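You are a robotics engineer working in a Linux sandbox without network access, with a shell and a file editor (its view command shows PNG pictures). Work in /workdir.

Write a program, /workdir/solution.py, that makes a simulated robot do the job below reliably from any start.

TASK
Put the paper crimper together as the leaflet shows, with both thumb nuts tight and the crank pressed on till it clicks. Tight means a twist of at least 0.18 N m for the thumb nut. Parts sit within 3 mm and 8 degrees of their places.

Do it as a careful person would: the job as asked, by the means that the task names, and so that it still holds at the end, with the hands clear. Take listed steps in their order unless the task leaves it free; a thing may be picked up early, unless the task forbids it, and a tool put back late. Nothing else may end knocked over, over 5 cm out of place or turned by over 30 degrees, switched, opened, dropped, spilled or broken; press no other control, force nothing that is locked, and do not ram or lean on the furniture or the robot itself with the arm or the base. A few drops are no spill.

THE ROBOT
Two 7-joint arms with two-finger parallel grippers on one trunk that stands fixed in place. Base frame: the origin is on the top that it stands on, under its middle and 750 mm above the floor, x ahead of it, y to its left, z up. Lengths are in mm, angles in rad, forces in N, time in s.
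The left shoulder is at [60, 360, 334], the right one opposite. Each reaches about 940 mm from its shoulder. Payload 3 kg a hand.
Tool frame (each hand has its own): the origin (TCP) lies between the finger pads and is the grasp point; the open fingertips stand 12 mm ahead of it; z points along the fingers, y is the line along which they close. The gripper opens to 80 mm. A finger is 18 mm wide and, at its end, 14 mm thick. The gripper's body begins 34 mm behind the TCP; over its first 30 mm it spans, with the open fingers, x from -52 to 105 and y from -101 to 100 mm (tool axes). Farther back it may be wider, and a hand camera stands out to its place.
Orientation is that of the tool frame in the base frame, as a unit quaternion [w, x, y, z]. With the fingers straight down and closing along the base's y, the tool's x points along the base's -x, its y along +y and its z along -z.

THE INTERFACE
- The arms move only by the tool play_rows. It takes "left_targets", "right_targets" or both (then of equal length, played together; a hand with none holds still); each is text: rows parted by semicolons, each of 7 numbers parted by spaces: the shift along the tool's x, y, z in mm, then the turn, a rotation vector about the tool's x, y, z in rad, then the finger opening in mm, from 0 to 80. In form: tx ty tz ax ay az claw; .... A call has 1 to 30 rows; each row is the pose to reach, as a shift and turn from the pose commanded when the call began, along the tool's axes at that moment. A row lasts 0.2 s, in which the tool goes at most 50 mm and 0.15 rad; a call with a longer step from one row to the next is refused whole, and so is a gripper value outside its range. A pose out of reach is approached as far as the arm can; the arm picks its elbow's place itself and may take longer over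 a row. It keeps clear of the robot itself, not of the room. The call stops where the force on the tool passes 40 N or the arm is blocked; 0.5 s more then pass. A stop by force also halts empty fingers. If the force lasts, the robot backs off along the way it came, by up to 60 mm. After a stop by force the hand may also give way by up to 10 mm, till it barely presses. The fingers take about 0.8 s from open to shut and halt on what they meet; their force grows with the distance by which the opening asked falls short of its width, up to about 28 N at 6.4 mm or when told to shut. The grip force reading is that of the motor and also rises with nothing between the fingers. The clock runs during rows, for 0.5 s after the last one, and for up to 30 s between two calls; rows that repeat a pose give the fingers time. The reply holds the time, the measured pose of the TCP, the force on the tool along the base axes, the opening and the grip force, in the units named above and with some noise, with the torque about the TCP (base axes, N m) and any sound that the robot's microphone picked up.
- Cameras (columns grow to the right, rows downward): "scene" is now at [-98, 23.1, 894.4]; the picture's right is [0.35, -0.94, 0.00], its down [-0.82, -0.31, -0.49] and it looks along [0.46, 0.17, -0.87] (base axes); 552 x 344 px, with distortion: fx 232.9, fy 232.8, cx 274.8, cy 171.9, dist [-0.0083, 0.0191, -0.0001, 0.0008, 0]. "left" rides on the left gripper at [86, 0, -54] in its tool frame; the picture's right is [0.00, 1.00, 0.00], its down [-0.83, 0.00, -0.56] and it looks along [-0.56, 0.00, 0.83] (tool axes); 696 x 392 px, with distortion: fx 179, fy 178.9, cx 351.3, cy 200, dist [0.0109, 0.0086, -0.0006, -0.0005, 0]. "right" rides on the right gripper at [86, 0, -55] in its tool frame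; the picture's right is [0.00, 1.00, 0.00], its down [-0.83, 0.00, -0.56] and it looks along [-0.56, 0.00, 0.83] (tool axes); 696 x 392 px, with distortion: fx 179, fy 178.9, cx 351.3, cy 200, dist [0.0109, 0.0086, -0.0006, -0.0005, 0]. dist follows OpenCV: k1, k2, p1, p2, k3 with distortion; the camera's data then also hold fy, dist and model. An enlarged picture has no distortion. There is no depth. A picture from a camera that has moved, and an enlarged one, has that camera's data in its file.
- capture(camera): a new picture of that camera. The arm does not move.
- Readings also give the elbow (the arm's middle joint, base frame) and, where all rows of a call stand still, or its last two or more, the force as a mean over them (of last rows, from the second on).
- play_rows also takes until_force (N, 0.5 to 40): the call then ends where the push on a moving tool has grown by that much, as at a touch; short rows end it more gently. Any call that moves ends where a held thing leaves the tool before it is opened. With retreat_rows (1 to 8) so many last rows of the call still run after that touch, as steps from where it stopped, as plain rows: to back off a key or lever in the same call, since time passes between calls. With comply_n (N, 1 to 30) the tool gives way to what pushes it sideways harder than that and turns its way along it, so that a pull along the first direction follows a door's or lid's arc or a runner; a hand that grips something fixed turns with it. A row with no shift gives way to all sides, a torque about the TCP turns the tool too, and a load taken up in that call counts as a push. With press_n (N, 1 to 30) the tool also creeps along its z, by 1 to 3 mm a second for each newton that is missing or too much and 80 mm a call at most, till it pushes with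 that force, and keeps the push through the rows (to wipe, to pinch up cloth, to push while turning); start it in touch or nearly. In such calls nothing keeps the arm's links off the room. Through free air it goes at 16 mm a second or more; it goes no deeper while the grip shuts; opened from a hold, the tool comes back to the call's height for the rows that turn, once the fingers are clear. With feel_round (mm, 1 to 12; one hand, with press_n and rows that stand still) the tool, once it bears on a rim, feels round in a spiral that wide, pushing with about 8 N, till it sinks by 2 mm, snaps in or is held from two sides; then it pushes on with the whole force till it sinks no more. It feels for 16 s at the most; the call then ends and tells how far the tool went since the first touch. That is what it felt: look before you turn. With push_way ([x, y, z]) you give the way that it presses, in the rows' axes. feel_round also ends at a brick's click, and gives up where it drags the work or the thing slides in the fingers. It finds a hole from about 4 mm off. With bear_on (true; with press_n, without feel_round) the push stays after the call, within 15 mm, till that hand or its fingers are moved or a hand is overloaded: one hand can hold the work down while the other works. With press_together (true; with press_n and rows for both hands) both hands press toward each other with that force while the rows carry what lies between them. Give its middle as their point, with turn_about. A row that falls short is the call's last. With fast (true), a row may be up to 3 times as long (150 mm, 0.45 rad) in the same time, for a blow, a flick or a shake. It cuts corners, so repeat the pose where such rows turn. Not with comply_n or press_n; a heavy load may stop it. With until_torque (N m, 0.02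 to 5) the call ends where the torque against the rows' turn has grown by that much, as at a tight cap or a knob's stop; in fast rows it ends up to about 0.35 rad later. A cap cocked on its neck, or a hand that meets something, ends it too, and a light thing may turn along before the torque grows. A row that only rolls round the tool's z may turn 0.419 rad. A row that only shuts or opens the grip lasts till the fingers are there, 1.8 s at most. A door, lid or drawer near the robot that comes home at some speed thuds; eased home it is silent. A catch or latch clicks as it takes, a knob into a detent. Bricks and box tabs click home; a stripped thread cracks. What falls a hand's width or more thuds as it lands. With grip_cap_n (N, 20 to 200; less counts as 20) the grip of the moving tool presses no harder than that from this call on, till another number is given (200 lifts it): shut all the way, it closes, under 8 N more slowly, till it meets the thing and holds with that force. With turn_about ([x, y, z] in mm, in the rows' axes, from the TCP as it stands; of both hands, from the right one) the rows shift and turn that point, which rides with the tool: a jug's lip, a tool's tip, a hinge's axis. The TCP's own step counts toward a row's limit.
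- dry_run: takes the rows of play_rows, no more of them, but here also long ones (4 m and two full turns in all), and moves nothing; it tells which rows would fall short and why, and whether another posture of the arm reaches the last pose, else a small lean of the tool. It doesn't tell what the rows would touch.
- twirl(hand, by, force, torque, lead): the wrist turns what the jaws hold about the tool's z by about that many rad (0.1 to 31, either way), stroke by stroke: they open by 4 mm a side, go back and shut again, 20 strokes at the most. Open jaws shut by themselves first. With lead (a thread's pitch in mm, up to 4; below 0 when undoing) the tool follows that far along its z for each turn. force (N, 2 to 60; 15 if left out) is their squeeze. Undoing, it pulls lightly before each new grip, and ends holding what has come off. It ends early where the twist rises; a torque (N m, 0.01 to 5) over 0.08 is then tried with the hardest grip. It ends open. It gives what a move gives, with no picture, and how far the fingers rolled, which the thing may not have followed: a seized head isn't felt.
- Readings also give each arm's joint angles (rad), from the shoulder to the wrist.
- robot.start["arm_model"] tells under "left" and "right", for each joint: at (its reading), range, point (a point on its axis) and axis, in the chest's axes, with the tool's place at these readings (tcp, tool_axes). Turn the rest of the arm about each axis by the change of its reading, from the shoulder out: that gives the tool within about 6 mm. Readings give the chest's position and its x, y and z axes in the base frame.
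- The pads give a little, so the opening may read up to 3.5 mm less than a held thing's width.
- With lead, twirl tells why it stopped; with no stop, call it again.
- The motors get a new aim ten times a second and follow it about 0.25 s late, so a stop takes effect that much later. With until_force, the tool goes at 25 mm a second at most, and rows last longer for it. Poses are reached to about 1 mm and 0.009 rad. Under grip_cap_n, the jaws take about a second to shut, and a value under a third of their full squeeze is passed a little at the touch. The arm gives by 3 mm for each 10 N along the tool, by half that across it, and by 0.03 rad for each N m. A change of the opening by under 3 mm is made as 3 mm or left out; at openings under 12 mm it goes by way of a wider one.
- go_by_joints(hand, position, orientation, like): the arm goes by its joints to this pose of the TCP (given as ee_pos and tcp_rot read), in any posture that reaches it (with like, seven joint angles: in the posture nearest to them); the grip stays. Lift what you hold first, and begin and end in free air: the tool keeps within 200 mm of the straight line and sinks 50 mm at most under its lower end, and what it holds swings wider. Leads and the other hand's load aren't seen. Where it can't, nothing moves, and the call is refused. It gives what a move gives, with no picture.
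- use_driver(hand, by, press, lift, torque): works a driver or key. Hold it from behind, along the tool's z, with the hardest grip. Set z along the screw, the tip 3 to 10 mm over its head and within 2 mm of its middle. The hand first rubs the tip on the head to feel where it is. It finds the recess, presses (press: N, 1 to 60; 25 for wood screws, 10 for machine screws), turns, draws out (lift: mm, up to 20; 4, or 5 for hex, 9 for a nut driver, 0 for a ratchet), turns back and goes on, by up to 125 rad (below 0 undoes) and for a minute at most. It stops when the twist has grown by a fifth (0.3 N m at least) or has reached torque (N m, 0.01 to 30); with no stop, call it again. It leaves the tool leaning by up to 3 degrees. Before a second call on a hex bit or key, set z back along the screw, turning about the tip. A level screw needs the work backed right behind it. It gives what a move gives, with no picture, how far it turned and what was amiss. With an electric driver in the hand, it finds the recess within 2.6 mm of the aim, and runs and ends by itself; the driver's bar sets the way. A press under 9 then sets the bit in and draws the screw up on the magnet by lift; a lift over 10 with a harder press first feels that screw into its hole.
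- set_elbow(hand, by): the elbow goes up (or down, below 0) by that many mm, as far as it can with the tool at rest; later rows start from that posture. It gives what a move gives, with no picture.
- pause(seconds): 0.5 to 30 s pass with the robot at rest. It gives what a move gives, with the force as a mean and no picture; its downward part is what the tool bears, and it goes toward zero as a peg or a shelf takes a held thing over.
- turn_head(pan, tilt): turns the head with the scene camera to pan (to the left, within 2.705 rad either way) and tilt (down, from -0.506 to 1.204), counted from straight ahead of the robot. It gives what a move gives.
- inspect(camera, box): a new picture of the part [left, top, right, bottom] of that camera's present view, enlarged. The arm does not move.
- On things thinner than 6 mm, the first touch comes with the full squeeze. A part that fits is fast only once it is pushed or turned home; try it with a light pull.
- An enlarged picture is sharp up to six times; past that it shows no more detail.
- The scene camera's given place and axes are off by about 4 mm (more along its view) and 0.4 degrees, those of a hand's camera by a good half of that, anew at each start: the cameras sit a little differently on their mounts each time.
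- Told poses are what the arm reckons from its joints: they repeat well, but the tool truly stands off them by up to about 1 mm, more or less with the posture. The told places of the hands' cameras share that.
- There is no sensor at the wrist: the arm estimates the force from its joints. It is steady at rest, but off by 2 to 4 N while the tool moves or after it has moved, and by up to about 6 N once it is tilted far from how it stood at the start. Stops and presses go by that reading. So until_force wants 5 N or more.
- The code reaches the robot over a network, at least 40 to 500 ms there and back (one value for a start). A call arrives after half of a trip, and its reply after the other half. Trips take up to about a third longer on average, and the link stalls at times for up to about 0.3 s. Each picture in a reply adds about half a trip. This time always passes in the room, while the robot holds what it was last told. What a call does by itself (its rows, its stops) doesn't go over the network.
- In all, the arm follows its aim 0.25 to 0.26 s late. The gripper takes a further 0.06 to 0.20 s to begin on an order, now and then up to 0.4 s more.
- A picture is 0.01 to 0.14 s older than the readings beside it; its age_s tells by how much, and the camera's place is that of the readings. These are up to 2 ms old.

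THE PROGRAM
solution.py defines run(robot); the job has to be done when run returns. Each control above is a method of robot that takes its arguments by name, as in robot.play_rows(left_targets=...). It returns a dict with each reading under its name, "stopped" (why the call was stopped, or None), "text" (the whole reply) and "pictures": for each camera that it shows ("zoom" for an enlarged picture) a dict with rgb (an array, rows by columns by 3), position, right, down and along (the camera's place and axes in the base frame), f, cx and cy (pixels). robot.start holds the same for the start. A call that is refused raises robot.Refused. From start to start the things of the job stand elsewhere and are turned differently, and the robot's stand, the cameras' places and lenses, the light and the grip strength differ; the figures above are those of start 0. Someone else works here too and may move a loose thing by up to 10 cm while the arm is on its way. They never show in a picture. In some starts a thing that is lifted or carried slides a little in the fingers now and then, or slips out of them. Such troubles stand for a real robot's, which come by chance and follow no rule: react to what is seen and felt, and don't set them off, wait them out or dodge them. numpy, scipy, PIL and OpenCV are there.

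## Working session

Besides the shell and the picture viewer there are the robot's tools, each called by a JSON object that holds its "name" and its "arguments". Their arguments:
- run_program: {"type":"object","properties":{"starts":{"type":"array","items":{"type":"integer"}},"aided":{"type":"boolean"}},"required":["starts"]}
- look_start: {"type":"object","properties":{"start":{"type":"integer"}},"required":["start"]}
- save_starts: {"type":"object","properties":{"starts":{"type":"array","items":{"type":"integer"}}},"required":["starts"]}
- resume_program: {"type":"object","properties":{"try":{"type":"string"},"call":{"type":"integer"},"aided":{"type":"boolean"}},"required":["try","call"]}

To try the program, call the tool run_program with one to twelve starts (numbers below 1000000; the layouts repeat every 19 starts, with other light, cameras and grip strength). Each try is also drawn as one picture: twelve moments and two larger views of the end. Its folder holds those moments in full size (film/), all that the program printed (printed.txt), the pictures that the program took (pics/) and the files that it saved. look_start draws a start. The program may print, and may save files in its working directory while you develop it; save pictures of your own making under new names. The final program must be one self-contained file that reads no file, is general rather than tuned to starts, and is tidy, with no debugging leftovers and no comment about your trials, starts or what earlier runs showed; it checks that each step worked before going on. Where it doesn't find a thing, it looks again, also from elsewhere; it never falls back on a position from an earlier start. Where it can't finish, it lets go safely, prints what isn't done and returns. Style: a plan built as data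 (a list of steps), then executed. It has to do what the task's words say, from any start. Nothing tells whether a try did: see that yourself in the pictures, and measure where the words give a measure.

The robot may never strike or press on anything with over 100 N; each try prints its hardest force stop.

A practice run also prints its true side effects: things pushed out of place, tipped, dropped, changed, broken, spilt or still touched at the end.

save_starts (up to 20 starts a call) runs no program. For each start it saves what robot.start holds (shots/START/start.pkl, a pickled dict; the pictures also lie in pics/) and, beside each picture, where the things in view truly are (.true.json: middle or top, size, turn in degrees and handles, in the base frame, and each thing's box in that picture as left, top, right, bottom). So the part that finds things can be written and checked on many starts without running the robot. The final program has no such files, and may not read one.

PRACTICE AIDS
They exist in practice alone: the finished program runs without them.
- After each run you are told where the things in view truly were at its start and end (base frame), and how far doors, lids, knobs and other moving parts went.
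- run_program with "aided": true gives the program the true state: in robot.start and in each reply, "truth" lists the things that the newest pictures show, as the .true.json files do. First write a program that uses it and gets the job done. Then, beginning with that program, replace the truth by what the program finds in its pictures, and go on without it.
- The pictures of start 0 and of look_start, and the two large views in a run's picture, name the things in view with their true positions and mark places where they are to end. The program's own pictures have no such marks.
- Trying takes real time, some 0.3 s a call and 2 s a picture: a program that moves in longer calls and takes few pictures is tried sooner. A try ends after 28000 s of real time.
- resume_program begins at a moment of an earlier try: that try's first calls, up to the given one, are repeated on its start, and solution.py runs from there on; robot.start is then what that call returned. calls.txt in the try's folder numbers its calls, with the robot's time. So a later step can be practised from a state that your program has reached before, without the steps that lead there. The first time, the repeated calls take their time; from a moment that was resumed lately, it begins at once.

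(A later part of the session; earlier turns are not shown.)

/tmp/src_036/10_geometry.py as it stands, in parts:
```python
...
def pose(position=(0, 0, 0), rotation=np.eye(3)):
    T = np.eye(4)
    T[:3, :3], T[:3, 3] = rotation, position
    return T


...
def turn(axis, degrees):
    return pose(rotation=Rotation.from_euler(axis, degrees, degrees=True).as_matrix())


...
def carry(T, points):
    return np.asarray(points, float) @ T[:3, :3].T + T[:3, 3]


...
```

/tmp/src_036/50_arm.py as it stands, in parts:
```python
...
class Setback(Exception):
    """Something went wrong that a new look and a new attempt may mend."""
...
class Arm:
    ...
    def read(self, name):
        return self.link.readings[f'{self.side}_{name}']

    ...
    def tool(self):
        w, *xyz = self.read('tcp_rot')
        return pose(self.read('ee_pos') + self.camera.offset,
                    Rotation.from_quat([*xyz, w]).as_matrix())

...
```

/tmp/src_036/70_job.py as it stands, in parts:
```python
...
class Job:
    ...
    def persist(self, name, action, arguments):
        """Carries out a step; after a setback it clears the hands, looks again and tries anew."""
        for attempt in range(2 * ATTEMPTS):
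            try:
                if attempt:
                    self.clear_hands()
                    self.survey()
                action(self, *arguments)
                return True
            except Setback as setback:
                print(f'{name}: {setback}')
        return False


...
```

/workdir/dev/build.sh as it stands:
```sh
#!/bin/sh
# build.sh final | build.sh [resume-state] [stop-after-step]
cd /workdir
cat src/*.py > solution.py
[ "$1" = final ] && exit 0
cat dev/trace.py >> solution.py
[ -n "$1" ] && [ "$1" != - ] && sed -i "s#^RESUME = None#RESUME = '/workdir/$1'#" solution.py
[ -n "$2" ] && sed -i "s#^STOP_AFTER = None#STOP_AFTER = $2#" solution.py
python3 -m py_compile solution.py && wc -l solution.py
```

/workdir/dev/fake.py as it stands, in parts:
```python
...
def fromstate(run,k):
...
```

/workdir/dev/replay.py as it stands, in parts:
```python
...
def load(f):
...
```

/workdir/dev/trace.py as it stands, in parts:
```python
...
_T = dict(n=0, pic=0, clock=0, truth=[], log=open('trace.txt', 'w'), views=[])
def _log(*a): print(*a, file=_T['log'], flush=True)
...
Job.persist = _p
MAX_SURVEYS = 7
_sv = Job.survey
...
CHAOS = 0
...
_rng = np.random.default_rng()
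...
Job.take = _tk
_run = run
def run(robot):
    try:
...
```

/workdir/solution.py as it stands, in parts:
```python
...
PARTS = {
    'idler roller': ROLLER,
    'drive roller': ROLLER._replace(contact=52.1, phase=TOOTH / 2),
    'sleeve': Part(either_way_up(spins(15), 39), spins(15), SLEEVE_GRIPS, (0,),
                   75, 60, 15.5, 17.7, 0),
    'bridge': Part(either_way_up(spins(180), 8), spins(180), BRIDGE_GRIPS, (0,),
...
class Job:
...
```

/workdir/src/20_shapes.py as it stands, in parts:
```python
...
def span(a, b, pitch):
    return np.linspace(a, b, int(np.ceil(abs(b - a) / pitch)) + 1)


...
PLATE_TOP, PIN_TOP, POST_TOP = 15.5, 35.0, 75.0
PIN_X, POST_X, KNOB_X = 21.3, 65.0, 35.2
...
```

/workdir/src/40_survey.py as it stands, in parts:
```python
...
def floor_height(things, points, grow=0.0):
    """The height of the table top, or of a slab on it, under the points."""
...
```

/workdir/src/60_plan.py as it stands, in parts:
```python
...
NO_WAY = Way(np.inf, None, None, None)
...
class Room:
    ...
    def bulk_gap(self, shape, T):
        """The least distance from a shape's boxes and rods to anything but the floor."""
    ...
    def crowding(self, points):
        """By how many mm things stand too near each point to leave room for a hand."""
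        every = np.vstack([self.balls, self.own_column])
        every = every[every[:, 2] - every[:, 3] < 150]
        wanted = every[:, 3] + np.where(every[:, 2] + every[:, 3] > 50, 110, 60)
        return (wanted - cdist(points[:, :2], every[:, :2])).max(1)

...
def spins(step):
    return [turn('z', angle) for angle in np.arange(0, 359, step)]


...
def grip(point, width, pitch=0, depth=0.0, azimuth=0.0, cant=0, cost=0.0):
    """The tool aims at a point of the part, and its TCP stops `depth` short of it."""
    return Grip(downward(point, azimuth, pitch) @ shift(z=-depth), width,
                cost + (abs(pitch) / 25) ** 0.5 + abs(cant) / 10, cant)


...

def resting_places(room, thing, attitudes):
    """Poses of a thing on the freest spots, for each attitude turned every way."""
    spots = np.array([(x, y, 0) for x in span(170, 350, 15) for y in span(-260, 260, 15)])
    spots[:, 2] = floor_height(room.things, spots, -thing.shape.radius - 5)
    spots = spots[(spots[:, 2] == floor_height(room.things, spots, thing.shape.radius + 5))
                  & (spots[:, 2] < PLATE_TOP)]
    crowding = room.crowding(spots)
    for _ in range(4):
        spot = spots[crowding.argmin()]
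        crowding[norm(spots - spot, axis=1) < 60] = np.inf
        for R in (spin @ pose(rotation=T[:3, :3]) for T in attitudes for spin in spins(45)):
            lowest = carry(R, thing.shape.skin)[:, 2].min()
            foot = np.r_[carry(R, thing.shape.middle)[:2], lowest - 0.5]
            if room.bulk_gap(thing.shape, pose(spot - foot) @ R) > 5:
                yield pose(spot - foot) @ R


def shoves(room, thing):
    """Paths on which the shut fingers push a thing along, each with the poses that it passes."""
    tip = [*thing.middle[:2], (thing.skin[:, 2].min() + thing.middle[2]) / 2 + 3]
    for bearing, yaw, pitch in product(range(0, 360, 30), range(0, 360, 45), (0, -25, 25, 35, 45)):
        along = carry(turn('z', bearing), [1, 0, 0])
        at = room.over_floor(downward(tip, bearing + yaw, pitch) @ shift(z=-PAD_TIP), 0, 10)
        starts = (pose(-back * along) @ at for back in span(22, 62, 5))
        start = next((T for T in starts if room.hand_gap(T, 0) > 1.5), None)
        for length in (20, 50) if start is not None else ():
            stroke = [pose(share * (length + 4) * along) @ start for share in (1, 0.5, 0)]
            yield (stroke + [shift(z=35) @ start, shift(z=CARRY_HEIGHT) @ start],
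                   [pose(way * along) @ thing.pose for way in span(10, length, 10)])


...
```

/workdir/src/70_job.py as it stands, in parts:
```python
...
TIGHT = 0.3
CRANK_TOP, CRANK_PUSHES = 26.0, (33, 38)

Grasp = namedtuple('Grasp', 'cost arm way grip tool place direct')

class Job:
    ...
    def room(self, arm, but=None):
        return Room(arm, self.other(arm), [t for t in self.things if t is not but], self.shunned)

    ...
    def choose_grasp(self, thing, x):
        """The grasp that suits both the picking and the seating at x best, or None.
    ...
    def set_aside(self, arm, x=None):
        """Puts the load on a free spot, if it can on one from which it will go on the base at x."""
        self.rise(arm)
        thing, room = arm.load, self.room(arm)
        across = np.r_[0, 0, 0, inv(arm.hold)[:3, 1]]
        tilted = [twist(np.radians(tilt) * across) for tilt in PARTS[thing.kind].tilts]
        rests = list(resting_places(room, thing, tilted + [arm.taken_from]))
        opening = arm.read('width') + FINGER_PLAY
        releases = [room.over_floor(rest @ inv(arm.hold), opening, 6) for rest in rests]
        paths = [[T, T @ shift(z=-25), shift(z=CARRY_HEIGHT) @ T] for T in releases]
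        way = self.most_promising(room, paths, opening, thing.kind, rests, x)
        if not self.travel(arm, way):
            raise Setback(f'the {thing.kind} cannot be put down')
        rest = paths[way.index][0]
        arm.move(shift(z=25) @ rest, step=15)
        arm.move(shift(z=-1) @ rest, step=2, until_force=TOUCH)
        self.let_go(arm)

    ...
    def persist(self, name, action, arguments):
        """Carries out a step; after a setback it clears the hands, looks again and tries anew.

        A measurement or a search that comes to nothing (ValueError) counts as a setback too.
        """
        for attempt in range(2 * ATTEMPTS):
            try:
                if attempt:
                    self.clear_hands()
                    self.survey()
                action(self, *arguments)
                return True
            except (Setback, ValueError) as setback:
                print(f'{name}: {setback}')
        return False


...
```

```bash
cd /workdir && python3 - <<'E'
def rep(old,new):
    global s
    assert s.count(old)==1,old
    s=s.replace(old,new)
p='src/60_plan.py'; s=open(p).read()
a=s.index('def resting_places'); b=s.index('def shoves')
s=s[:a]+'''def resting_places(room, thing, attitudes):
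    """Poses of a thing on the freest level spots, for each attitude turned every way."""
    shape, rests, used = thing.shape, [], []
    spots = np.array([(x, y, 0) for x in span(170, 350, 15) for y in span(-260, 260, 15)])
    spots[:, 2] = floor_height(room.things, spots)
    spots = spots[spots[:, 2] < PLATE_TOP]
    for spot in spots[room.crowding(spots).argsort()]:
        if len(used) == 4 or any(norm(spot - other) < 60 for other in used):
            continue
        count = len(rests)
        for R in (spin @ pose(rotation=T[:3, :3]) for T in attitudes for spin in spins(45)):
            foot = np.r_[carry(R, shape.middle)[:2], carry(R, shape.skin)[:, 2].min() - 0.5]
            T = pose(spot - foot) @ R
            floors = [floor_height(room.things, carry(T, shape.skin), grow) for grow in (-8, 8)]
            if np.ptp(floors) == 0 and room.bulk_gap(shape, T) > 5:
                rests.append(T)
        used += [spot] * (len(rests) > count)
    return rests


'''+s[b:]
rep("        used += [spot] * (len(rests) > count)\n","        if len(rests) > count:\n            used.append(spot)\n")
open(p,'w').write(s)
p='src/70_job.py'; s=open(p).read()
rep('''        rests = list(resting_places(room, thing, tilted + [arm.taken_from]))
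''','''        rests = resting_places(room, thing, tilted + [arm.taken_from])
        if not rests:
            raise Setback(f'there is no room to put the {thing.kind} down')
''')
s=s.replace('except (Setback, ValueError) as','except MISHAPS as')
rep('''        """Carries out a step; after a setback it clears the hands, looks again and tries anew.

        A measurement or a search that comes to nothing (ValueError) counts as a setback too.
        """
''','''        """Carries out a step; after a setback it clears the hands, looks again and tries anew."""
''')
rep('''CRANK_TOP, CRANK_PUSHES = 26.0, (33, 38)
''','''CRANK_TOP, CRANK_PUSHES = 26.0, (33, 38)
MISHAPS = Setback, ValueError, IndexError    # the last two come of searches that find nothing
''')
open(p,'w').write(s)
E
cat > dev/t40.py <<'E'
# set_aside planning for each part in hand, in recorded states: t40.py run...
exec(open('dev/fake.py').read())
class Stop(Exception): pass
for run in sys.argv[1:]:
    out=[]
    for k,kind,x in ((3,'idler roller',-PIN_X),(4,'drive roller',PIN_X),(5,'sleeve',-POST_X),(7,'bridge',0),(8,'thumb nut',-POST_X),(12,'crank',PIN_X)):
        try: job=fromstate(run,k)
        except FileNotFoundError: continue
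        th=next(t for t in job.loose if t.kind==kind); g=job.choose_grasp(th,x)
        if g is None: out.append(kind+' NOGRASP'); continue
        job.loose.remove(th); arm=g.arm; arm.load,arm.taken_from,arm.hold=th,g.place,inv(g.tool@turn('x',-g.grip.cant))@g.place
        job.link.readings[arm.side+'_width']=g.grip.width-1.5
        job.rise=lambda *a:None
        def travel(arm,way,opening=None): raise Stop(way)
        job.travel=travel; t0=time.time()
        try: job.set_aside(arm)
        except Stop as e:
            w=e.args[0]; out.append('%s %s %.1fs'%(kind[:6],'NOWAY' if w is NO_WAY else '%s c%.1f'%(w.goal[:2,3].round(),w.cost),time.time()-t0))
        except Setback as e: out.append(kind+' '+str(e))
    print(run,' | '.join(out),flush=True)
E
export OMP_NUM_THREADS=1; (python3 dev/t40.py 037_start{0,1,4,5,6,7,10,12,13,15} > /tmp/a.txt 2>&1 &); python3 dev/t40.py 037_start{16,17} 036_start{40,41,46,47,49,52,56} ; sleep 15; cat /tmp/a.txt
```

```text
037_start16 idler  [171. 127.] c0.1 0.5s | drive  [171. 141.] c0.1 0.4s | sleeve [185.   7.] c0.1 0.3s | bridge [170. 156.] c0.1 0.2s | thumb  [ 260. -260.] c0.2 0.5s | crank [ 266. -243.] c3.1 0.1s
037_start17 idler  [173. -67.] c0.2 0.4s | drive  [185.  22.] c0.1 0.4s | sleeve [185.  -7.] c0.2 0.3s | bridge [170. 156.] c0.1 0.2s | thumb  [ 172. -113.] c0.2 0.3s | crank [ 356. -250.] c3.2 0.1s
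036_start40 idler  [200.  22.] c0.1 0.4s | drive  [170. 141.] c0.1 0.4s | sleeve [170. 141.] c0.1 0.3s | bridge [170.  67.] c0.1 0.2s | thumb  [187. -54.] c0.2 0.3s | crank [171.  65.] c3.1 0.1s
036_start41 idler  [215.   7.] c0.1 0.4s | drive  [185.  67.] c0.1 0.4s | sleeve [200.  -7.] c0.2 0.3s | bridge [185.  67.] c0.1 0.2s | thumb  [200.  -7.] c0.2 0.4s | crank [187.  45.] c3.0 0.2s
036_start46 idler  [201. -22.] c0.1 0.3s | drive  [185.  67.] c0.1 0.3s | sleeve [170. -97.] c0.2 0.3s | bridge [185.  67.] c0.1 0.1s | thumb  [173. -93.] c0.1 0.3s | crank [192. 126.] c3.2 0.1s
036_start47 idler  [171. 141.] c0.1 0.3s | drive  [170. 141.] c0.1 0.4s | sleeve [170. 141.] c0.1 0.3s | bridge [170.  67.] c0.1 0.2s | thumb  [172. -68.] c0.2 0.3s | crank [171.  64.] c3.2 0.2s
036_start49 idler  [170. 111.] c0.1 0.4s | drive  [170.   7.] c1.2 0.4s | sleeve [ 267. -253.] c2.8 0.1s | bridge [ 260. -245.] c2.6 0.3s | thumb  [ 275. -249.] c0.2 0.2s | crank [ 231. -109.] c4.0 0.1s
036_start52 idler  [185.  52.] c0.1 0.2s | drive  [170. 141.] c0.1 0.3s | sleeve [170. 133.] c1.0 0.2s | bridge [170. 156.] c0.1 0.2s | thumb  [172. -68.] c0.2 0.3s | crank [176. 183.] c3.5 0.1s
036_start56 idler  [170.  52.] c0.1 0.3s | drive  [170.  52.] c0.1 0.3s | sleeve [170.  52.] c0.1 0.2s | bridge [170.  52.] c0.1 0.2s | thumb  [170. -97.] c0.2 0.3s | crank [192. -88.] c3.2 0.1s
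037_start0 idler  [173.  82.] c0.9 0.4s | drive  [ 319. -261.] c1.5 0.5s | sleeve [ 336. -171.] c2.2 0.3s | bridge [ 320. -260.] c2.5 0.3s | thumb  [ 290. -249.] c0.2 0.2s | crank [ 309. -233.] c3.3 0.1s
037_start1 idler  [185.  52.] c0.1 0.3s | drive  [170. 141.] c0.1 0.4s | sleeve [185. -52.] c0.2 0.3s | bridge [170.  67.] c0.1 0.2s | thumb  [ 172. -158.] c0.2 0.2s | crank [202. -42.] c3.0 0.1s
037_start4 idler  [185.  52.] c0.1 0.4s | drive  [170. 141.] c0.1 0.4s | sleeve [170. 141.] c0.1 0.3s | bridge [170.  67.] c0.1 0.2s | thumb  [172. -83.] c0.2 0.4s | crank [ 175. -103.] c3.2 0.2s
037_start5 idler  [170.  -7.] c0.8 0.5s | drive  [230. 186.] c0.8 0.5s | sleeve [230. 186.] c0.8 0.3s | bridge [245. 186.] c0.7 0.3s | thumb  [ 233. -219.] c1.2 0.3s | crank [ 232. -218.] c3.7 0.2s
037_start6 idler  [171.  82.] c0.2 0.4s | drive  [170.  22.] c1.0 0.4s | sleeve [170.   7.] c1.4 0.3s | bridge [ 305. -260.] c2.4 0.3s | thumb  [ 305. -264.] c0.2 0.3s | crank [ 292. -219.] c3.4 0.1s
037_start7 idler  [185.  52.] c0.1 0.3s | drive  [170. 141.] c0.1 0.4s | sleeve [185. -67.] c0.2 0.3s | bridge [170.  67.] c0.1 0.2s | thumb  [ 172. -173.] c0.2 0.3s | crank [174. -82.] c3.5 0.1s
037_start10 idler  [170.  97.] c0.1 0.3s | drive  [171.   7.] c0.8 0.3s | sleeve [170.  -7.] c0.6 0.3s | bridge [ 305. -260.] c2.4 0.3s
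037_start12 idler  [200.  37.] c0.1 0.4s | drive  [170. 141.] c0.1 0.5s | sleeve [185. -52.] c0.2 0.3s | bridge [170.  67.] c0.1 0.3s | thumb  [ 172. -158.] c0.2 0.3s | crank [171. -80.] c3.0 0.2s
037_start13 idler  [171. -22.] c0.5 0.3s | drive  [245. 201.] c0.9 0.4s | sleeve [186. 201.] c4.1 0.1s | bridge [260. 201.] c1.4 0.6s
037_start15 idler  [185.  37.] c0.1 0.3s | drive  [170. 141.] c0.1 0.3s | sleeve [170. -67.] c0.2 0.3s | bridge [170. 156.] c0.1 0.2s | thumb  [ 172. -158.] c0.2 0.3s | crank [170.  79.] c3.1 0.1s
```

```bash
cd /workdir && python3 - <<'E'
p='dev/trace.py'; s=open(p).read()
old="_run = run\n"
new='''FAULTS = 0
_mh2 = Job.measure_hold
def _mh3(self, arm):
    key = ('hold', arm.load.kind)
    if key not in _T and _rng.random() < FAULTS * (3 if arm.load.kind == 'bridge' else 0.7):
        _T[key] = 1; _log(' CHAOS hold'); raise Setback('fault: hold')
    _mh2(self, arm)
Job.measure_hold = _mh3
_loc2 = locate
def locate(views, thing, things):
    key = ('loc', thing.kind)
    if thing.seat is not None and key not in _T and _rng.random() < FAULTS * (1 if thing.kind == 'crank' else 0.5):
        _T[key] = 1; _log(' CHAOS locate', thing.kind); return False
    return _loc2(views, thing, things)
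_ts2 = Job.take_stock
def _ts3(self, views, former):
    first = self.base is None; _ts2(self, views, former); parts = [t for t in self.loose if t.kind in PARTS]
    if first and parts and _rng.random() < 1.5 * FAULTS:
        t = parts[_rng.integers(len(parts))]; self.loose.remove(t); _log(' CHAOS unseen', t.kind, t.middle)
Job.take_stock = _ts3
'''+old
assert s.count(old)==1; s=s.replace(old,new)
open(p,'w').write(s)
E
sh dev/build.sh && sed -i 's/^FAULTS = 0/FAULTS = 0.2/; s/^MAX_SURVEYS = 7/MAX_SURVEYS = 14/' solution.py && grep -n "^BASE_CHAOS\|^CHAOS\|^MAX_SURV\|^FAULTS" solution.py
```

```text
2162 solution.py
2097:MAX_SURVEYS = 14
2121:CHAOS = 0
2122:BASE_CHAOS = 0
2136:FAULTS = 0.2
```

{"name": "run_program", "arguments": {"starts": [2,3,8,9,10,11,13,14,18,19,20,25], "aided": true}}

```text
start 2: the program ran to its end; ended at 1093 s after 663 calls; force stops 0; side effects: none; picture: runs/038_start2/film.png
truly, at the start (base frame, mm): crimper base middle [315.0, 40.0, 38.0], turned -90.0 degrees; idler roller middle [220.0, 238.0, 30.0], turned -16.0 degrees; drive roller middle [210.0, 153.0, 36.0], turned -115.0 degrees; spacer sleeve middle [405.0, -205.0, 26.0], turned 18.0 degrees; spacer sleeve middle [224.0, -276.0, 8.0], turned 179.0 degrees; bridge plate middle [360.0, 245.0, 22.0], turned -90.0 degrees; thumb nut middle [206.0, -137.0, 8.0], turned 139.0 degrees; thumb nut middle [262.0, -181.0, 13.0], turned -47.0 degrees; crank middle [285.0, -77.0, 12.0], turned -32.0 degrees; glue nozzle middle [530.0, -395.0, 169.0], turned to 120.0 degrees (shut 0.0, open 120.0); glue bottle collar middle [530.0, -395.0, 150.0], turned -128.0 degrees; glue bottle middle [530.0, -395.0, 78.0], turned -128.0 degrees; crimper leaflet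 middle [544.0, 30.0, 133.0], turned -93.0 degrees; narrow three-petal cone middle [650.0, -360.0, 27.0], its own corners [[624.0, -332.0, 2.0], [638.0, -398.0, 2.0], [675.0, -388.0, 2.0], [680.0, -333.0, 1.0]], 67% lying open; wide three-petal cone middle [650.0, -460.0, 18.0], its own corners [[614.0, -426.0, 16.0], [622.0, -500.0, 9.0], [641.0, -500.0, 30.0], [675.0, -454.0, 3.0]], 52% lying open; flattened three-petal cone middle [650.0, -260.0, 12.0], its own corners [[642.0, -239.0, 1.0], [615.0, -288.0, 0.0], [701.0, -304.0, 5.0], [647.0, -239.0, 3.0]], 64% lying open
truly, at the end (base frame, mm): crimper base middle [313.0, 41.0, 38.0], turned -95.0 degrees; idler roller middle [314.0, 62.0, 41.0], turned -115.0 degrees; drive roller middle [311.0, 20.0, 49.0], turned -57.0 degrees; spacer sleeve middle [317.0, 104.0, 35.0], turned 73.0 degrees; spacer sleeve middle [307.0, -23.0, 35.0], turned -147.0 degrees; bridge plate middle [312.0, 41.0, 59.0], turned -95.0 degrees; thumb nut middle [307.0, -23.0, 70.0], turned 153.0 degrees; thumb nut middle [318.0, 105.0, 70.0], turned -23.0 degrees; crank middle [314.0, 3.0, 90.0], turned -82.0 degrees
truly, parts that move: glue nozzle turns from 0 (shut) to 120 (open) degrees: 120 at the start, 120 to 120 on the way, 120 at the end; sixty second key slides from 0 (shut) to 2 (open) mm: -0 at the start, -0 to -0 on the way, -0 at the end; thirty second key slides from 0 (shut) to 2 (open) mm: -0 at the start, -0 to -0 on the way, -0 at the end
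crank turned as in the leaflet: the crank is not seen on the base
The paper crimper is put together.
end at 1093.3

start 3: the program ran to its end; ended at 1024 s after 658 calls; force stops 0; side effects: none; picture: runs/038_start3/film.png
truly, at the start (base frame, mm): crimper base middle [345.0, 36.0, 38.0], turned -78.0 degrees; idler roller middle [263.0, 320.0, 30.0], turned -156.0 degrees; drive roller middle [220.0, 226.0, 38.0], turned 73.0 degrees; spacer sleeve middle [221.0, -230.0, 26.0], turned -132.0 degrees; spacer sleeve middle [352.0, -78.0, 26.0], turned 5.0 degrees; bridge plate middle [360.0, 245.0, 22.0], turned -90.0 degrees; thumb nut middle [402.0, -222.0, 13.0], turned 50.0 degrees; thumb nut middle [236.0, -99.0, 13.0], turned 10.0 degrees; crank middle [364.0, -132.0, 15.0], turned 94.0 degrees; glue nozzle middle [530.0, -395.0, 169.0], turned to 120.0 degrees (shut 0.0, open 120.0); glue bottle collar middle [530.0, -395.0, 150.0], turned -128.0 degrees; crimper leaflet middle [542.0, 74.0, 133.0], turned -87.0 degrees; glue bottle middle [530.0, -395.0, 78.0], turned -128.0 degrees; flattened three-petal cone middle [650.0, -260.0, 12.0], its own corners [[642.0, -239.0, 1.0], [615.0, -288.0, 0.0], [701.0, -304.0, 5.0], [647.0, -239.0, 3.0]], 64% lying open; glue dish middle [610.0, 395.0, 18.0], turned -90.0 degrees; narrow three-petal cone middle [650.0, -360.0, 27.0], its own corners [[624.0, -332.0, 2.0], [638.0, -398.0, 2.0], [675.0, -388.0, 2.0], [680.0, -333.0, 1.0]], 67% lying open
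truly, at the end (base frame, mm): crimper base middle [345.0, 38.0, 38.0], turned -80.0 degrees; idler roller middle [340.0, 59.0, 41.0], turned 154.0 degrees; drive roller middle [349.0, 18.0, 49.0], turned 141.0 degrees; bridge plate middle [344.0, 39.0, 59.0], turned -80.0 degrees; thumb nut middle [333.0, 101.0, 70.0], turned 27.0 degrees; thumb nut middle [356.0, -25.0, 70.0], turned 12.0 degrees; crank middle [355.0, 2.0, 90.0], turned -67.0 degrees
truly, parts that move: glue nozzle turns from 0 (shut) to 120 (open) degrees: 120 at the start, 120 to 120 on the way, 120 at the end
bridge over the posts and shafts: fault: hold
crank pressed till it clicks: the crank is not seen on the base
The paper crimper is put together.
end at 1024.1

start 8: the program ran to its end; ended at 830 s after 544 calls; force stops 0; side effects: none; picture: runs/038_start8/film.png
truly, at the start (base frame, mm): crimper base middle [314.0, -6.0, 38.0], turned -85.0 degrees; idler roller middle [206.0, 295.0, 28.0], turned 94.0 degrees; drive roller middle [305.0, 140.0, 38.0], turned -172.0 degrees; spacer sleeve middle [271.0, -146.0, 26.0], turned -31.0 degrees; spacer sleeve middle [371.0, -266.0, 26.0], turned -105.0 degrees; bridge plate middle [360.0, 195.0, 22.0], turned -90.0 degrees; thumb nut middle [279.0, -302.0, 11.0], turned 8.0 degrees; thumb nut middle [347.0, -123.0, 13.0], turned -101.0 degrees; crank middle [321.0, -202.0, 15.0], turned -35.0 degrees; glue nozzle middle [530.0, -445.0, 169.0], turned to 120.0 degrees (shut 0.0, open 120.0); glue bottle collar middle [530.0, -445.0, 150.0], turned -128.0 degrees; crimper leaflet middle [534.0, 17.0, 133.0], turned -91.0 degrees; glue bottle middle [530.0, -445.0, 78.0], turned -128.0 degrees; fittings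 board middle [308.0, -205.0, 12.0], turned -87.0 degrees; thirty second key middle [257.0, -659.0, 99.0], slid to -0.0 (shut 0.0, open 2.0); narrow three-petal cone middle [650.0, -410.0, 27.0], its own corners [[624.0, -382.0, 2.0], [638.0, -448.0, 2.0], [675.0, -438.0, 2.0], [680.0, -383.0, 1.0]], 67% lying open
truly, at the end (base frame, mm): crimper base middle [312.0, -6.0, 38.0], turned -86.0 degrees; idler roller middle [310.0, 15.0, 41.0], turned 42.0 degrees; drive roller middle [313.0, -27.0, 49.0], turned 160.0 degrees; spacer sleeve middle [316.0, -70.0, 35.0], turned -143.0 degrees; bridge plate middle [312.0, -6.0, 59.0], turned -86.0 degrees; thumb nut middle [316.0, -70.0, 70.0], turned 9.0 degrees; thumb nut middle [307.0, 58.0, 70.0], turned -95.0 degrees; crank middle [318.0, -44.0, 90.0], turned -73.0 degrees
truly, parts that move: glue nozzle turns from 0 (shut) to 120 (open) degrees: 120 at the start, 120 to 120 on the way, 120 at the end; thirty second key slides from 0 (shut) to 2 (open) mm: -0 at the start, -0 to -0 on the way, -0 at the end; sixty second key slides from 0 (shut) to 2 (open) mm: -0 at the start, -0 to -0 on the way, -0 at the end
second thumb nut tight: the thumb nut is not seen on the base
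crank turned as in the leaflet: the crank is not seen on the base
The paper crimper is put together.
end at 830.2

start 9: the program ran to its end; ended at 987 s after 735 calls; force stops 0; side effects: none; picture: runs/038_start9/film.png
truly, at the start (base frame, mm): crimper base middle [310.0, 44.0, 38.0], turned -91.0 degrees; idler roller middle [218.0, 345.0, 28.0], turned -171.0 degrees; drive roller middle [285.0, 231.0, 38.0], turned 6.0 degrees; spacer sleeve middle [193.0, -234.0, 8.0], turned -94.0 degrees; spacer sleeve middle [406.0, -95.0, 26.0], turned -176.0 degrees; bridge plate middle [360.0, 245.0, 22.0], turned -90.0 degrees; thumb nut middle [367.0, -264.0, 8.0], turned -34.0 degrees; thumb nut middle [297.0, -242.0, 13.0], turned -23.0 degrees; crank middle [297.0, -181.0, 15.0], turned -135.0 degrees; glue nozzle middle [530.0, -395.0, 169.0], turned to 120.0 degrees (shut 0.0, open 120.0); glue bottle collar middle [530.0, -395.0, 150.0], turned -128.0 degrees; glue bottle middle [530.0, -395.0, 78.0], turned -128.0 degrees; crimper leaflet middle [547.0, 52.0, 133.0], turned -85.0 degrees; narrow three-petal cone middle [650.0, -360.0, 27.0], its own corners [[624.0, -332.0, 2.0], [638.0, -398.0, 2.0], [675.0, -388.0, 2.0], [680.0, -333.0, 1.0]], 67% lying open; flattened three-petal cone middle [650.0, -260.0, 12.0], its own corners [[642.0, -239.0, 1.0], [615.0, -288.0, 0.0], [701.0, -304.0, 5.0], [647.0, -239.0, 3.0]], 64% lying open; fittings board middle [315.0, -165.0, 12.0], turned -90.0 degrees
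truly, at the end (base frame, mm): crimper base middle [310.0, 45.0, 38.0], turned -92.0 degrees; idler roller middle [310.0, 66.0, 41.0], turned 92.0 degrees; drive roller middle [310.0, 24.0, 49.0], turned -104.0 degrees; spacer sleeve middle [312.0, 109.0, 35.0], turned 126.0 degrees; bridge plate middle [310.0, 45.0, 59.0], turned -91.0 degrees; thumb nut middle [312.0, 109.0, 70.0], turned -41.0 degrees; thumb nut middle [308.0, -19.0, 70.0], turned -43.0 degrees; crank middle [313.0, 7.0, 90.0], turned -79.0 degrees
truly, parts that move: glue nozzle turns from 0 (shut) to 120 (open) degrees: 120 at the start, 120 to 120 on the way, 120 at the end; sixty second key slides from 0 (shut) to 2 (open) mm: -0 at the start, -0 to -0 on the way, -0 at the end; thirty second key slides from 0 (shut) to 2 (open) mm: -0 at the start, -0 to -0 on the way, -0 at the end
drive roller on the pink pin: fault: hold
first sleeve on its post: fault: hold
bridge over the posts and shafts: fault: hold
second thumb nut on its post: fault: hold
crank pressed till it clicks: the crank is not seen on the base
The paper crimper is put together.
end at 986.7

start 10: the program ran to its end; ended at 682 s after 497 calls; force stops 0; side effects: none; picture: runs/038_start10/film.png
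truly, at the start (base frame, mm): crimper base middle [269.0, 99.0, 38.0], turned -88.0 degrees; idler roller middle [230.0, 324.0, 30.0], turned -44.0 degrees; drive roller middle [172.0, 248.0, 38.0], turned -171.0 degrees; spacer sleeve middle [264.0, -81.0, 26.0], turned 134.0 degrees; spacer sleeve middle [363.0, -149.0, 26.0], turned -129.0 degrees; bridge plate middle [307.0, 317.0, 22.0], turned -87.0 degrees; thumb nut middle [262.0, -180.0, 13.0], turned -73.0 degrees; thumb nut middle [168.0, -195.0, 13.0], turned 57.0 degrees; crank middle [255.0, -132.0, 15.0], turned 12.0 degrees; glue nozzle middle [480.0, -345.0, 169.0], turned to 120.0 degrees (shut 0.0, open 120.0); glue bottle collar middle [480.0, -345.0, 150.0], turned -128.0 degrees; crimper leaflet middle [493.0, 98.0, 133.0], turned -92.0 degrees; glue bottle middle [480.0, -345.0, 78.0], turned -128.0 degrees; narrow three-petal cone middle [600.0, -310.0, 27.0], its own corners [[574.0, -282.0, 2.0], [588.0, -348.0, 2.0], [625.0, -338.0, 2.0], [630.0, -283.0, 1.0]], 67% lying open; flattened three-petal cone middle [600.0, -210.0, 12.0], its own corners [[592.0, -189.0, 1.0], [565.0, -238.0, 0.0], [651.0, -254.0, 5.0], [597.0, -189.0, 3.0]], 64% lying open; wide two-petal cone middle [710.0, -230.0, 11.0], its own corners [[680.0, -223.0, 23.0], [700.0, -257.0, 1.0], [711.0, -264.0, 15.0], [728.0, -215.0, 4.0]], 48% lying open
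truly, at the end (base frame, mm): crimper base middle [269.0, 99.0, 38.0], turned -88.0 degrees; idler roller middle [268.0, 120.0, 41.0], turned -87.0 degrees; drive roller middle [270.0, 78.0, 49.0], turned 131.0 degrees; spacer sleeve middle [271.0, 36.0, 36.0], turned -40.0 degrees; bridge plate middle [269.0, 100.0, 59.0], turned -88.0 degrees; thumb nut middle [262.0, -180.0, 13.0], turned -73.0 degrees; thumb nut middle [168.0, -195.0, 13.0], turned 57.0 degrees; crank middle [255.0, -132.0, 15.0], turned 12.0 degrees; art brush middle [-60.0, -590.0, 5.0], turned -90.0 degrees
truly, parts that move: glue nozzle turns from 0 (shut) to 120 (open) degrees: 120 at the start, 120 to 120 on the way, 120 at the end
idler roller on the white pin: fault: hold
first sleeve on its post: fault: hold
bridge over the posts and shafts: the bridge is not seen on the base
bridge over the posts and shafts: no bridge is to be seen
bridge over the posts and shafts: no bridge is to be seen
bridge over the posts and shafts: no bridge is to be seen
bridge over the posts and shafts: no bridge is to be seen
bridge over the posts and shafts: no bridge is to be seen
bridge over the posts and shafts: no bridge is to be seen
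bridge over the posts and shafts: no bridge is to be seen
Not done: bridge over the posts and shafts; first thumb nut on its post; first thumb nut tight; second thumb nut on its post; second thumb nut tight; crank on the drive shaft; crank pressed till it clicks; crank turned as in the leaflet; hands clear
end at 682.4

start 11: the program ran to its end; ended at 895 s after 609 calls; force stops 0; side effects: none; picture: runs/038_start11/film.png
truly, at the start (base frame, mm): crimper base middle [267.0, 104.0, 38.0], turned -93.0 degrees; idler roller middle [248.0, 319.0, 30.0], turned 95.0 degrees; drive roller middle [213.0, 247.0, 38.0], turned -90.0 degrees; spacer sleeve middle [301.0, -68.0, 26.0], turned 68.0 degrees; spacer sleeve middle [288.0, -238.0, 8.0], turned 0.0 degrees; bridge plate middle [310.0, 295.0, 22.0], turned -90.0 degrees; thumb nut middle [345.0, -203.0, 13.0], turned 75.0 degrees; thumb nut middle [232.0, -89.0, 13.0], turned 31.0 degrees; crank middle [349.0, -32.0, 13.0], turned -90.0 degrees; glue nozzle middle [480.0, -345.0, 169.0], turned to 120.0 degrees (shut 0.0, open 120.0); glue bottle collar middle [480.0, -345.0, 150.0], turned -128.0 degrees; glue bottle middle [480.0, -345.0, 78.0], turned -128.0 degrees; crimper leaflet middle [497.0, 150.0, 133.0], turned -93.0 degrees; narrow three-petal cone middle [600.0, -310.0, 27.0], its own corners [[574.0, -282.0, 2.0], [588.0, -348.0, 2.0], [625.0, -338.0, 2.0], [630.0, -283.0, 1.0]], 67% lying open; flattened three-petal cone middle [600.0, -210.0, 12.0], its own corners [[592.0, -189.0, 1.0], [565.0, -238.0, 0.0], [651.0, -254.0, 5.0], [597.0, -189.0, 3.0]], 64% lying open; wide three-petal cone middle [600.0, -410.0, 18.0], its own corners [[564.0, -376.0, 16.0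], [572.0, -450.0, 9.0], [591.0, -450.0, 30.0], [625.0, -404.0, 3.0]], 52% lying open
truly, at the end (base frame, mm): crimper base middle [266.0, 103.0, 38.0], turned -94.0 degrees; idler roller middle [267.0, 124.0, 41.0], turned -53.0 degrees; drive roller middle [264.0, 83.0, 49.0], turned -68.0 degrees; spacer sleeve middle [261.0, 40.0, 35.0], turned 124.0 degrees; bridge plate middle [265.0, 104.0, 59.0], turned -94.0 degrees; thumb nut middle [270.0, 167.0, 70.0], turned 139.0 degrees; thumb nut middle [262.0, 39.0, 70.0], turned 32.0 degrees; crank middle [267.0, 66.0, 90.0], turned -81.0 degrees; art brush middle [-60.0, -590.0, 5.0], turned -90.0 degrees
truly, parts that move: glue nozzle turns from 0 (shut) to 120 (open) degrees: 120 at the start, 120 to 120 on the way, 120 at the end
drive roller on the pink pin: the drive roller is not seen on the base
crank turned as in the leaflet: the crank is not seen on the base
The paper crimper is put together.
end at 895.0

start 13: the program ran to its end; ended at 1023 s after 721 calls; force stops 0; side effects: none; picture: runs/038_start13/film.png
truly, at the start (base frame, mm): crimper base middle [265.0, -10.0, 38.0], turned -90.0 degrees; idler roller middle [197.0, 277.0, 30.0], turned 21.0 degrees; drive roller middle [234.0, 117.0, 38.0], turned 87.0 degrees; spacer sleeve middle [187.0, -136.0, 26.0], turned 8.0 degrees; spacer sleeve middle [355.0, -100.0, 8.0], turned 4.0 degrees; bridge plate middle [310.0, 195.0, 22.0], turned -90.0 degrees; thumb nut middle [290.0, -140.0, 13.0], turned -166.0 degrees; thumb nut middle [278.0, -299.0, 13.0], turned 168.0 degrees; crank middle [213.0, -314.0, 11.0], turned 150.0 degrees; glue nozzle middle [480.0, -445.0, 169.0], turned to 120.0 degrees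 (shut 0.0, open 120.0); glue bottle collar middle [480.0, -445.0, 150.0], turned -128.0 degrees; glue bottle middle [480.0, -445.0, 78.0], turned -128.0 degrees; crimper leaflet middle [498.0, -15.0, 133.0], turned -91.0 degrees; narrow three-petal cone middle [600.0, -410.0, 27.0], its own corners [[574.0, -382.0, 2.0], [588.0, -448.0, 2.0], [625.0, -438.0, 2.0], [630.0, -383.0, 1.0]], 67% lying open; flattened three-petal cone middle [600.0, -310.0, 12.0], its own corners [[592.0, -289.0, 1.0], [565.0, -338.0, 0.0], [651.0, -354.0, 5.0], [597.0, -288.0, 3.0]], 64% lying open; wide three-petal cone middle [600.0, -510.0, 18.0], its own corners [[564.0, -476.0, 16.0], [572.0, -550.0, 9.0], [591.0, -549.0, 30.0], [625.0, -504.0, 3.0]], 52% lying open
truly, at the end (base frame, mm): crimper base middle [265.0, -10.0, 38.0], turned -90.0 degrees; idler roller middle [265.0, 11.0, 41.0], turned 38.0 degrees; drive roller middle [265.0, -31.0, 49.0], turned 26.0 degrees; spacer sleeve middle [265.0, 54.0, 35.0], turned 9.0 degrees; spacer sleeve middle [265.0, -74.0, 35.0], turned 67.0 degrees; bridge plate middle [265.0, -10.0, 59.0], turned -90.0 degrees; thumb nut middle [265.0, -74.0, 70.0], turned -103.0 degrees; thumb nut middle [265.0, 54.0, 70.0], turned -176.0 degrees; crank middle [250.0, -38.0, 91.0], turned -154.0 degrees; art brush middle [-60.0, -690.0, 5.0], turned -90.0 degrees
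truly, parts that move: glue nozzle turns from 0 (shut) to 120 (open) degrees: 120 at the start, 120 to 120 on the way, 120 at the end; thirty second key slides from 0 (shut) to 2 (open) mm: -0 at the start, -0 to -0 on the way, -0 at the end; sixty second key slides from 0 (shut) to 2 (open) mm: -0 at the start, -0 to -0 on the way, -0 at the end; glue gun trigger slides from 0 (shut) to 12 (open) mm: -0 at the start, -0 to -0 on the way, -0 at the end
crank on the drive shaft: the crank is not seen on the base
crank on the drive shaft: no crank is to be seen
crank on the drive shaft: no crank is to be seen
crank on the drive shaft: no crank is to be seen
crank on the drive shaft: no crank is to be seen
crank on the drive shaft: no crank is to be seen
crank on the drive shaft: no crank is to be seen
crank on the drive shaft: no crank is to be seen
Not done: crank on the drive shaft; crank pressed till it clicks; crank turned as in the leaflet; hands clear
end at 1022.9

start 14: the program ran to its end; ended at 938 s after 545 calls; force stops 0; side effects: none; picture: runs/038_start14/film.png
truly, at the start (base frame, mm): crimper base middle [301.0, 42.0, 38.0], turned -90.0 degrees; idler roller middle [243.0, 325.0, 30.0], turned -147.0 degrees; drive roller middle [237.0, 172.0, 38.0], turned 73.0 degrees; spacer sleeve middle [325.0, -280.0, 8.0], turned -1.0 degrees; spacer sleeve middle [402.0, -122.0, 26.0], turned -1.0 degrees; bridge plate middle [360.0, 245.0, 22.0], turned -90.0 degrees; thumb nut middle [224.0, -133.0, 13.0], turned -105.0 degrees; thumb nut middle [380.0, -211.0, 13.0], turned -57.0 degrees; crank middle [258.0, -241.0, 15.0], turned 175.0 degrees; glue nozzle middle [530.0, -395.0, 169.0], turned to 120.0 degrees (shut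 0.0, open 120.0); glue bottle collar middle [530.0, -395.0, 150.0], turned -128.0 degrees; glue bottle middle [530.0, -395.0, 78.0], turned -128.0 degrees; narrow three-petal cone middle [650.0, -360.0, 27.0], its own corners [[624.0, -332.0, 2.0], [638.0, -398.0, 2.0], [675.0, -388.0, 2.0], [680.0, -333.0, 1.0]], 67% lying open; crimper leaflet middle [548.0, 40.0, 133.0], turned -89.0 degrees; flattened three-petal cone middle [650.0, -260.0, 12.0], its own corners [[642.0, -239.0, 1.0], [615.0, -288.0, 0.0], [701.0, -304.0, 5.0], [647.0, -238.0, 3.0]], 64% lying open; wide three-petal cone middle [650.0, -460.0, 18.0], its own corners [[614.0, -426.0, 16.0], [622.0, -500.0, 9.0], [641.0, -499.0, 30.0], [675.0, -454.0, 3.0]], 52% lying open
truly, at the end (base frame, mm): crimper base middle [299.0, 41.0, 38.0], turned -91.0 degrees; idler roller middle [300.0, 62.0, 41.0], turned -143.0 degrees; drive roller middle [299.0, 20.0, 49.0], turned 0.0 degrees; spacer sleeve middle [298.0, -23.0, 35.0], turned 106.0 degrees; bridge plate middle [299.0, 41.0, 59.0], turned -91.0 degrees; thumb nut middle [298.0, -23.0, 70.0], turned -150.0 degrees; thumb nut middle [300.0, 105.0, 70.0], turned -24.0 degrees; crank middle [302.0, 3.0, 90.0], turned -81.0 degrees
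truly, parts that move: glue nozzle turns from 0 (shut) to 120 (open) degrees: 120 at the start, 120 to 120 on the way, 120 at the end; thirty second key slides from 0 (shut) to 2 (open) mm: -0 at the start, -0 to -0 on the way, -0 at the end
second thumb nut on its post: the fingers did not close on the thumb nut
crank pressed till it clicks: the crank is not seen on the base
The paper crimper is put together.
end at 937.5

start 18: the program ran to its end; ended at 1208 s after 786 calls; force stops 0; side effects: none; picture: runs/038_start18/film.png
truly, at the start (base frame, mm): crimper base middle [312.0, 1.0, 38.0], turned -87.0 degrees; idler roller middle [288.0, 265.0, 30.0], turned -112.0 degrees; drive roller middle [212.0, 167.0, 38.0], turned -67.0 degrees; spacer sleeve middle [423.0, -270.0, 20.0], turned -161.0 degrees; spacer sleeve middle [391.0, -314.0, 8.0], turned 17.0 degrees; bridge plate middle [353.0, 219.0, 22.0], turned -88.0 degrees; thumb nut middle [265.0, -161.0, 13.0], turned 28.0 degrees; thumb nut middle [339.0, -248.0, 13.0], turned 44.0 degrees; crank middle [262.0, -315.0, 12.0], turned 66.0 degrees; glue nozzle middle [530.0, -445.0, 169.0], turned to 120.0 degrees (shut 0.0, open 120.0); glue bottle collar middle [530.0, -445.0, 150.0], turned -128.0 degrees; crimper leaflet middle [541.0, 13.0, 133.0], turned -90.0 degrees; glue bottle middle [530.0, -445.0, 78.0], turned -128.0 degrees; narrow three-petal cone middle [650.0, -410.0, 27.0], its own corners [[624.0, -382.0, 2.0], [638.0, -448.0, 2.0], [675.0, -438.0, 2.0], [680.0, -383.0, 1.0]], 67% lying open; bird house ornament middle [559.0, -707.0, 138.0], turned -144.0 degrees; wide three-petal cone middle [650.0, -510.0, 18.0], its own corners [[614.0, -476.0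, 16.0], [622.0, -550.0, 9.0], [641.0, -549.0, 30.0], [675.0, -504.0, 3.0]], 52% lying open
truly, at the end (base frame, mm): crimper base middle [312.0, -1.0, 38.0], turned -89.0 degrees; idler roller middle [311.0, 20.0, 41.0], turned -161.0 degrees; drive roller middle [312.0, -22.0, 49.0], turned 101.0 degrees; spacer sleeve middle [311.0, 63.0, 35.0], turned -83.0 degrees; spacer sleeve middle [312.0, -65.0, 35.0], turned 172.0 degrees; bridge plate middle [312.0, 0.0, 59.0], turned -90.0 degrees; thumb nut middle [312.0, -65.0, 70.0], turned -27.0 degrees; thumb nut middle [311.0, 63.0, 70.0], turned 42.0 degrees; crank middle [316.0, -38.0, 90.0], turned -77.0 degrees
truly, parts that move: glue nozzle turns from 0 (shut) to 120 (open) degrees: 120 at the start, 120 to 120 on the way, 120 at the end; thirty second key slides from 0 (shut) to 2 (open) mm: -0 at the start, -0 to -0 on the way, -0 at the end; sixty second key slides from 0 (shut) to 2 (open) mm: -0 at the start, -0 to -0 on the way, -0 at the end
drive roller on the pink pin: the drive roller is no longer in the hand
drive roller on the pink pin: the drive roller is no longer in the hand
second sleeve on its post: the sleeve is no longer in the hand
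second sleeve on its post: the sleeve is no longer in the hand
second sleeve on its post: fault: hold
bridge over the posts and shafts: fault: hold
second thumb nut on its post: the thumb nut is not seen on the base
crank on the drive shaft: the crank is no longer in the hand
The paper crimper is put together.
end at 1208.0

start 19: the program ran to its end; ended at 967 s after 667 calls; force stops 0; side effects: none; picture: runs/038_start19/film.png
truly, at the start (base frame, mm): crimper base middle [254.0, 84.0, 38.0], turned -89.0 degrees; idler roller middle [185.0, 380.0, 30.0], turned -47.0 degrees; drive roller middle [179.0, 261.0, 38.0], turned -5.0 degrees; spacer sleeve middle [224.0, -71.0, 26.0], turned -101.0 degrees; spacer sleeve middle [212.0, -29.0, 26.0], turned 135.0 degrees; bridge plate middle [310.0, 295.0, 22.0], turned -90.0 degrees; thumb nut middle [281.0, -192.0, 13.0], turned 120.0 degrees; thumb nut middle [332.0, -41.0, 13.0], turned 94.0 degrees; crank middle [275.0, -92.0, 15.0], turned -111.0 degrees; orange middle [647.0, -526.0, 106.0], turned -41.0 degrees; glue nozzle middle [480.0, -345.0, 169.0], turned to 120.0 degrees (shut 0.0, open 120.0); glue bottle collar middle [480.0, -345.0, 150.0], turned -128.0 degrees; orange middle [674.0, -591.0, 164.0], turned -90.0 degrees; crimper leaflet middle [494.0, 100.0, 133.0], turned -90.0 degrees; one-petal cone middle [710.0, -370.0, 6.0], its own corners [[694.0, -359.0, 13.0], [692.0, -381.0, 11.0], [726.0, -372.0, 2.0], [727.0, -369.0, 2.0]], 84% lying open; narrow two-petal cone middle [710.0, -310.0, 7.0], its own corners [[684.0, -315.0, 15.0], [684.0, -317.0, 9.0], [709.0, -336.0, 11.0], [723.0, -296.0, 4.0]], 100% lying open
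truly, at the end (base frame, mm): crimper base middle [253.0, 85.0, 38.0], turned -89.0 degrees; idler roller middle [252.0, 106.0, 41.0], turned -88.0 degrees; drive roller middle [253.0, 64.0, 49.0], turned -77.0 degrees; bridge plate middle [253.0, 85.0, 59.0], turned -89.0 degrees; thumb nut middle [252.0, 149.0, 70.0], turned -7.0 degrees; thumb nut middle [254.0, 21.0, 70.0], turned 150.0 degrees; crank middle [275.0, -92.0, 15.0], turned -111.0 degrees; art brush middle [-60.0, -590.0, 5.0], turned -90.0 degrees
truly, parts that move: glue nozzle turns from 0 (shut) to 120 (open) degrees: 120 at the start, 120 to 120 on the way, 120 at the end; thirty second key slides from 0 (shut) to 2 (open) mm: -0 at the start, -0 to -0 on the way, -0 at the end
first sleeve on its post: the sleeve is not seen on the base
first thumb nut on its post: the fingers did not close on the thumb nut
first thumb nut on its post: the thumb nut is no longer in the hand
first thumb nut tight: the thumb nut is not seen on the base
second thumb nut on its post: the thumb nut is no longer in the hand
second thumb nut tight: the left arm finds no way
second thumb nut tight: the left arm finds no way
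second thumb nut tight: the left arm finds no way
second thumb nut tight: the left arm finds no way
second thumb nut tight: the left arm finds no way
second thumb nut tight: the left arm finds no way
second thumb nut tight: the left arm finds no way
second thumb nut tight: the left arm finds no way
Not done: second thumb nut tight; crank on the drive shaft; crank pressed till it clicks; crank turned as in the leaflet; hands clear
end at 965.8

start 20: the program ran to its end; ended at 936 s after 633 calls; force stops 0; side effects: none; picture: runs/038_start20/film.png
truly, at the start (base frame, mm): crimper base middle [311.0, 44.0, 38.0], turned -84.0 degrees; idler roller middle [265.0, 329.0, 30.0], turned 91.0 degrees; drive roller middle [269.0, 218.0, 38.0], turned -41.0 degrees; spacer sleeve middle [368.0, -73.0, 26.0], turned -91.0 degrees; spacer sleeve middle [330.0, -198.0, 26.0], turned 19.0 degrees; bridge plate middle [360.0, 245.0, 22.0], turned -90.0 degrees; thumb nut middle [248.0, -182.0, 13.0], turned 157.0 degrees; thumb nut middle [350.0, -256.0, 8.0], turned -166.0 degrees; crank middle [282.0, -246.0, 13.0], turned -113.0 degrees; glue nozzle middle [530.0, -395.0, 169.0], turned to 120.0 degrees (shut 0.0, open 120.0); glue bottle collar middle [530.0, -395.0, 150.0], turned -128.0 degrees; crimper leaflet middle [546.0, 21.0, 133.0], turned -96.0 degrees; glue bottle middle [530.0, -395.0, 78.0], turned -128.0 degrees; narrow three-petal cone middle [650.0, -360.0, 27.0], its own corners [[624.0, -332.0, 2.0], [638.0, -398.0, 2.0], [675.0, -388.0, 2.0], [680.0, -333.0, 1.0]], 67% lying open; wide three-petal cone middle [650.0, -460.0, 18.0], its own corners [[614.0, -426.0, 16.0], [622.0, -500.0, 9.0], [641.0, -499.0, 30.0],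 [675.0, -454.0, 3.0]], 52% lying open; bird house ornament middle [559.0, -657.0, 138.0], turned -144.0 degrees
truly, at the end (base frame, mm): crimper base middle [312.0, 42.0, 38.0], turned -86.0 degrees; idler roller middle [310.0, 63.0, 41.0], turned 43.0 degrees; drive roller middle [313.0, 21.0, 49.0], turned 83.0 degrees; bridge plate middle [312.0, 42.0, 59.0], turned -86.0 degrees; thumb nut middle [317.0, -22.0, 70.0], turned 140.0 degrees; thumb nut middle [307.0, 106.0, 70.0], turned -137.0 degrees; crank middle [318.0, 4.0, 90.0], turned -73.0 degrees
truly, parts that move: glue nozzle turns from 0 (shut) to 120 (open) degrees: 120 at the start, 120 to 120 on the way, 120 at the end; sixty second key slides from 0 (shut) to 2 (open) mm: -0 at the start, -0 to -0 on the way, -0 at the end; thirty second key slides from 0 (shut) to 2 (open) mm: -0 at the start, -0 to -0 on the way, -0 at the end
drive roller on the pink pin: the drive roller is no longer in the hand
bridge over the posts and shafts: fault: hold
crank pressed till it clicks: the crank is not seen on the base
The paper crimper is put together.
end at 936.0

start 25: the program ran to its end; ended at 817 s after 530 calls; force stops 0; side effects: none; picture: runs/038_start25/film.png
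truly, at the start (base frame, mm): crimper base middle [264.0, 91.0, 38.0], turned -84.0 degrees; idler roller middle [237.0, 371.0, 30.0], turned -48.0 degrees; drive roller middle [239.0, 275.0, 38.0], turned -22.0 degrees; spacer sleeve middle [255.0, -30.0, 26.0], turned -95.0 degrees; spacer sleeve middle [315.0, -32.0, 26.0], turned -72.0 degrees; bridge plate middle [310.0, 295.0, 22.0], turned -90.0 degrees; thumb nut middle [274.0, -81.0, 13.0], turned -54.0 degrees; thumb nut middle [329.0, -165.0, 13.0], turned 23.0 degrees; crank middle [259.0, -168.0, 15.0], turned 42.0 degrees; crimper leaflet middle [489.0, 166.0, 133.0], turned -90.0 degrees; glue nozzle middle [480.0, -345.0, 169.0], turned to 120.0 degrees (shut 0.0, open 120.0); glue bottle collar middle [480.0, -345.0, 150.0], turned -128.0 degrees; flattened three-petal cone middle [600.0, -210.0, 12.0], its own corners [[592.0, -189.0, 1.0], [565.0, -238.0, 0.0], [651.0, -254.0, 5.0], [597.0, -188.0, 3.0]], 64% lying open; glue bottle middle [480.0, -345.0, 78.0], turned -128.0 degrees; glue dish middle [560.0, 445.0, 18.0], turned -90.0 degrees; narrow three-petal cone middle [600.0, -310.0, 27.0], its own corners [[574.0, -282.0, 2.0], [588.0, -348.0, 2.0], [625.0, -338.0, 2.0], [630.0, -283.0, 1.0]], 67% lying open
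truly, at the end (base frame, mm): crimper base middle [264.0, 91.0, 38.0], turned -84.0 degrees; idler roller middle [261.0, 112.0, 41.0], turned 172.0 degrees; drive roller middle [266.0, 71.0, 49.0], turned -16.0 degrees; spacer sleeve middle [271.0, 28.0, 35.0], turned -104.0 degrees; bridge plate middle [265.0, 91.0, 59.0], turned -84.0 degrees; thumb nut middle [257.0, 155.0, 70.0], turned -64.0 degrees; thumb nut middle [271.0, 28.0, 70.0], turned -18.0 degrees; crank middle [272.0, 55.0, 90.0], turned -71.0 degrees; art brush middle [-60.0, -590.0, 5.0], turned -90.0 degrees
truly, parts that move: glue nozzle turns from 0 (shut) to 120 (open) degrees: 120 at the start, 120 to 120 on the way, 120 at the end
drive roller on the pink pin: the drive roller is not seen on the base
The paper crimper is put together.
end at 817.3
```

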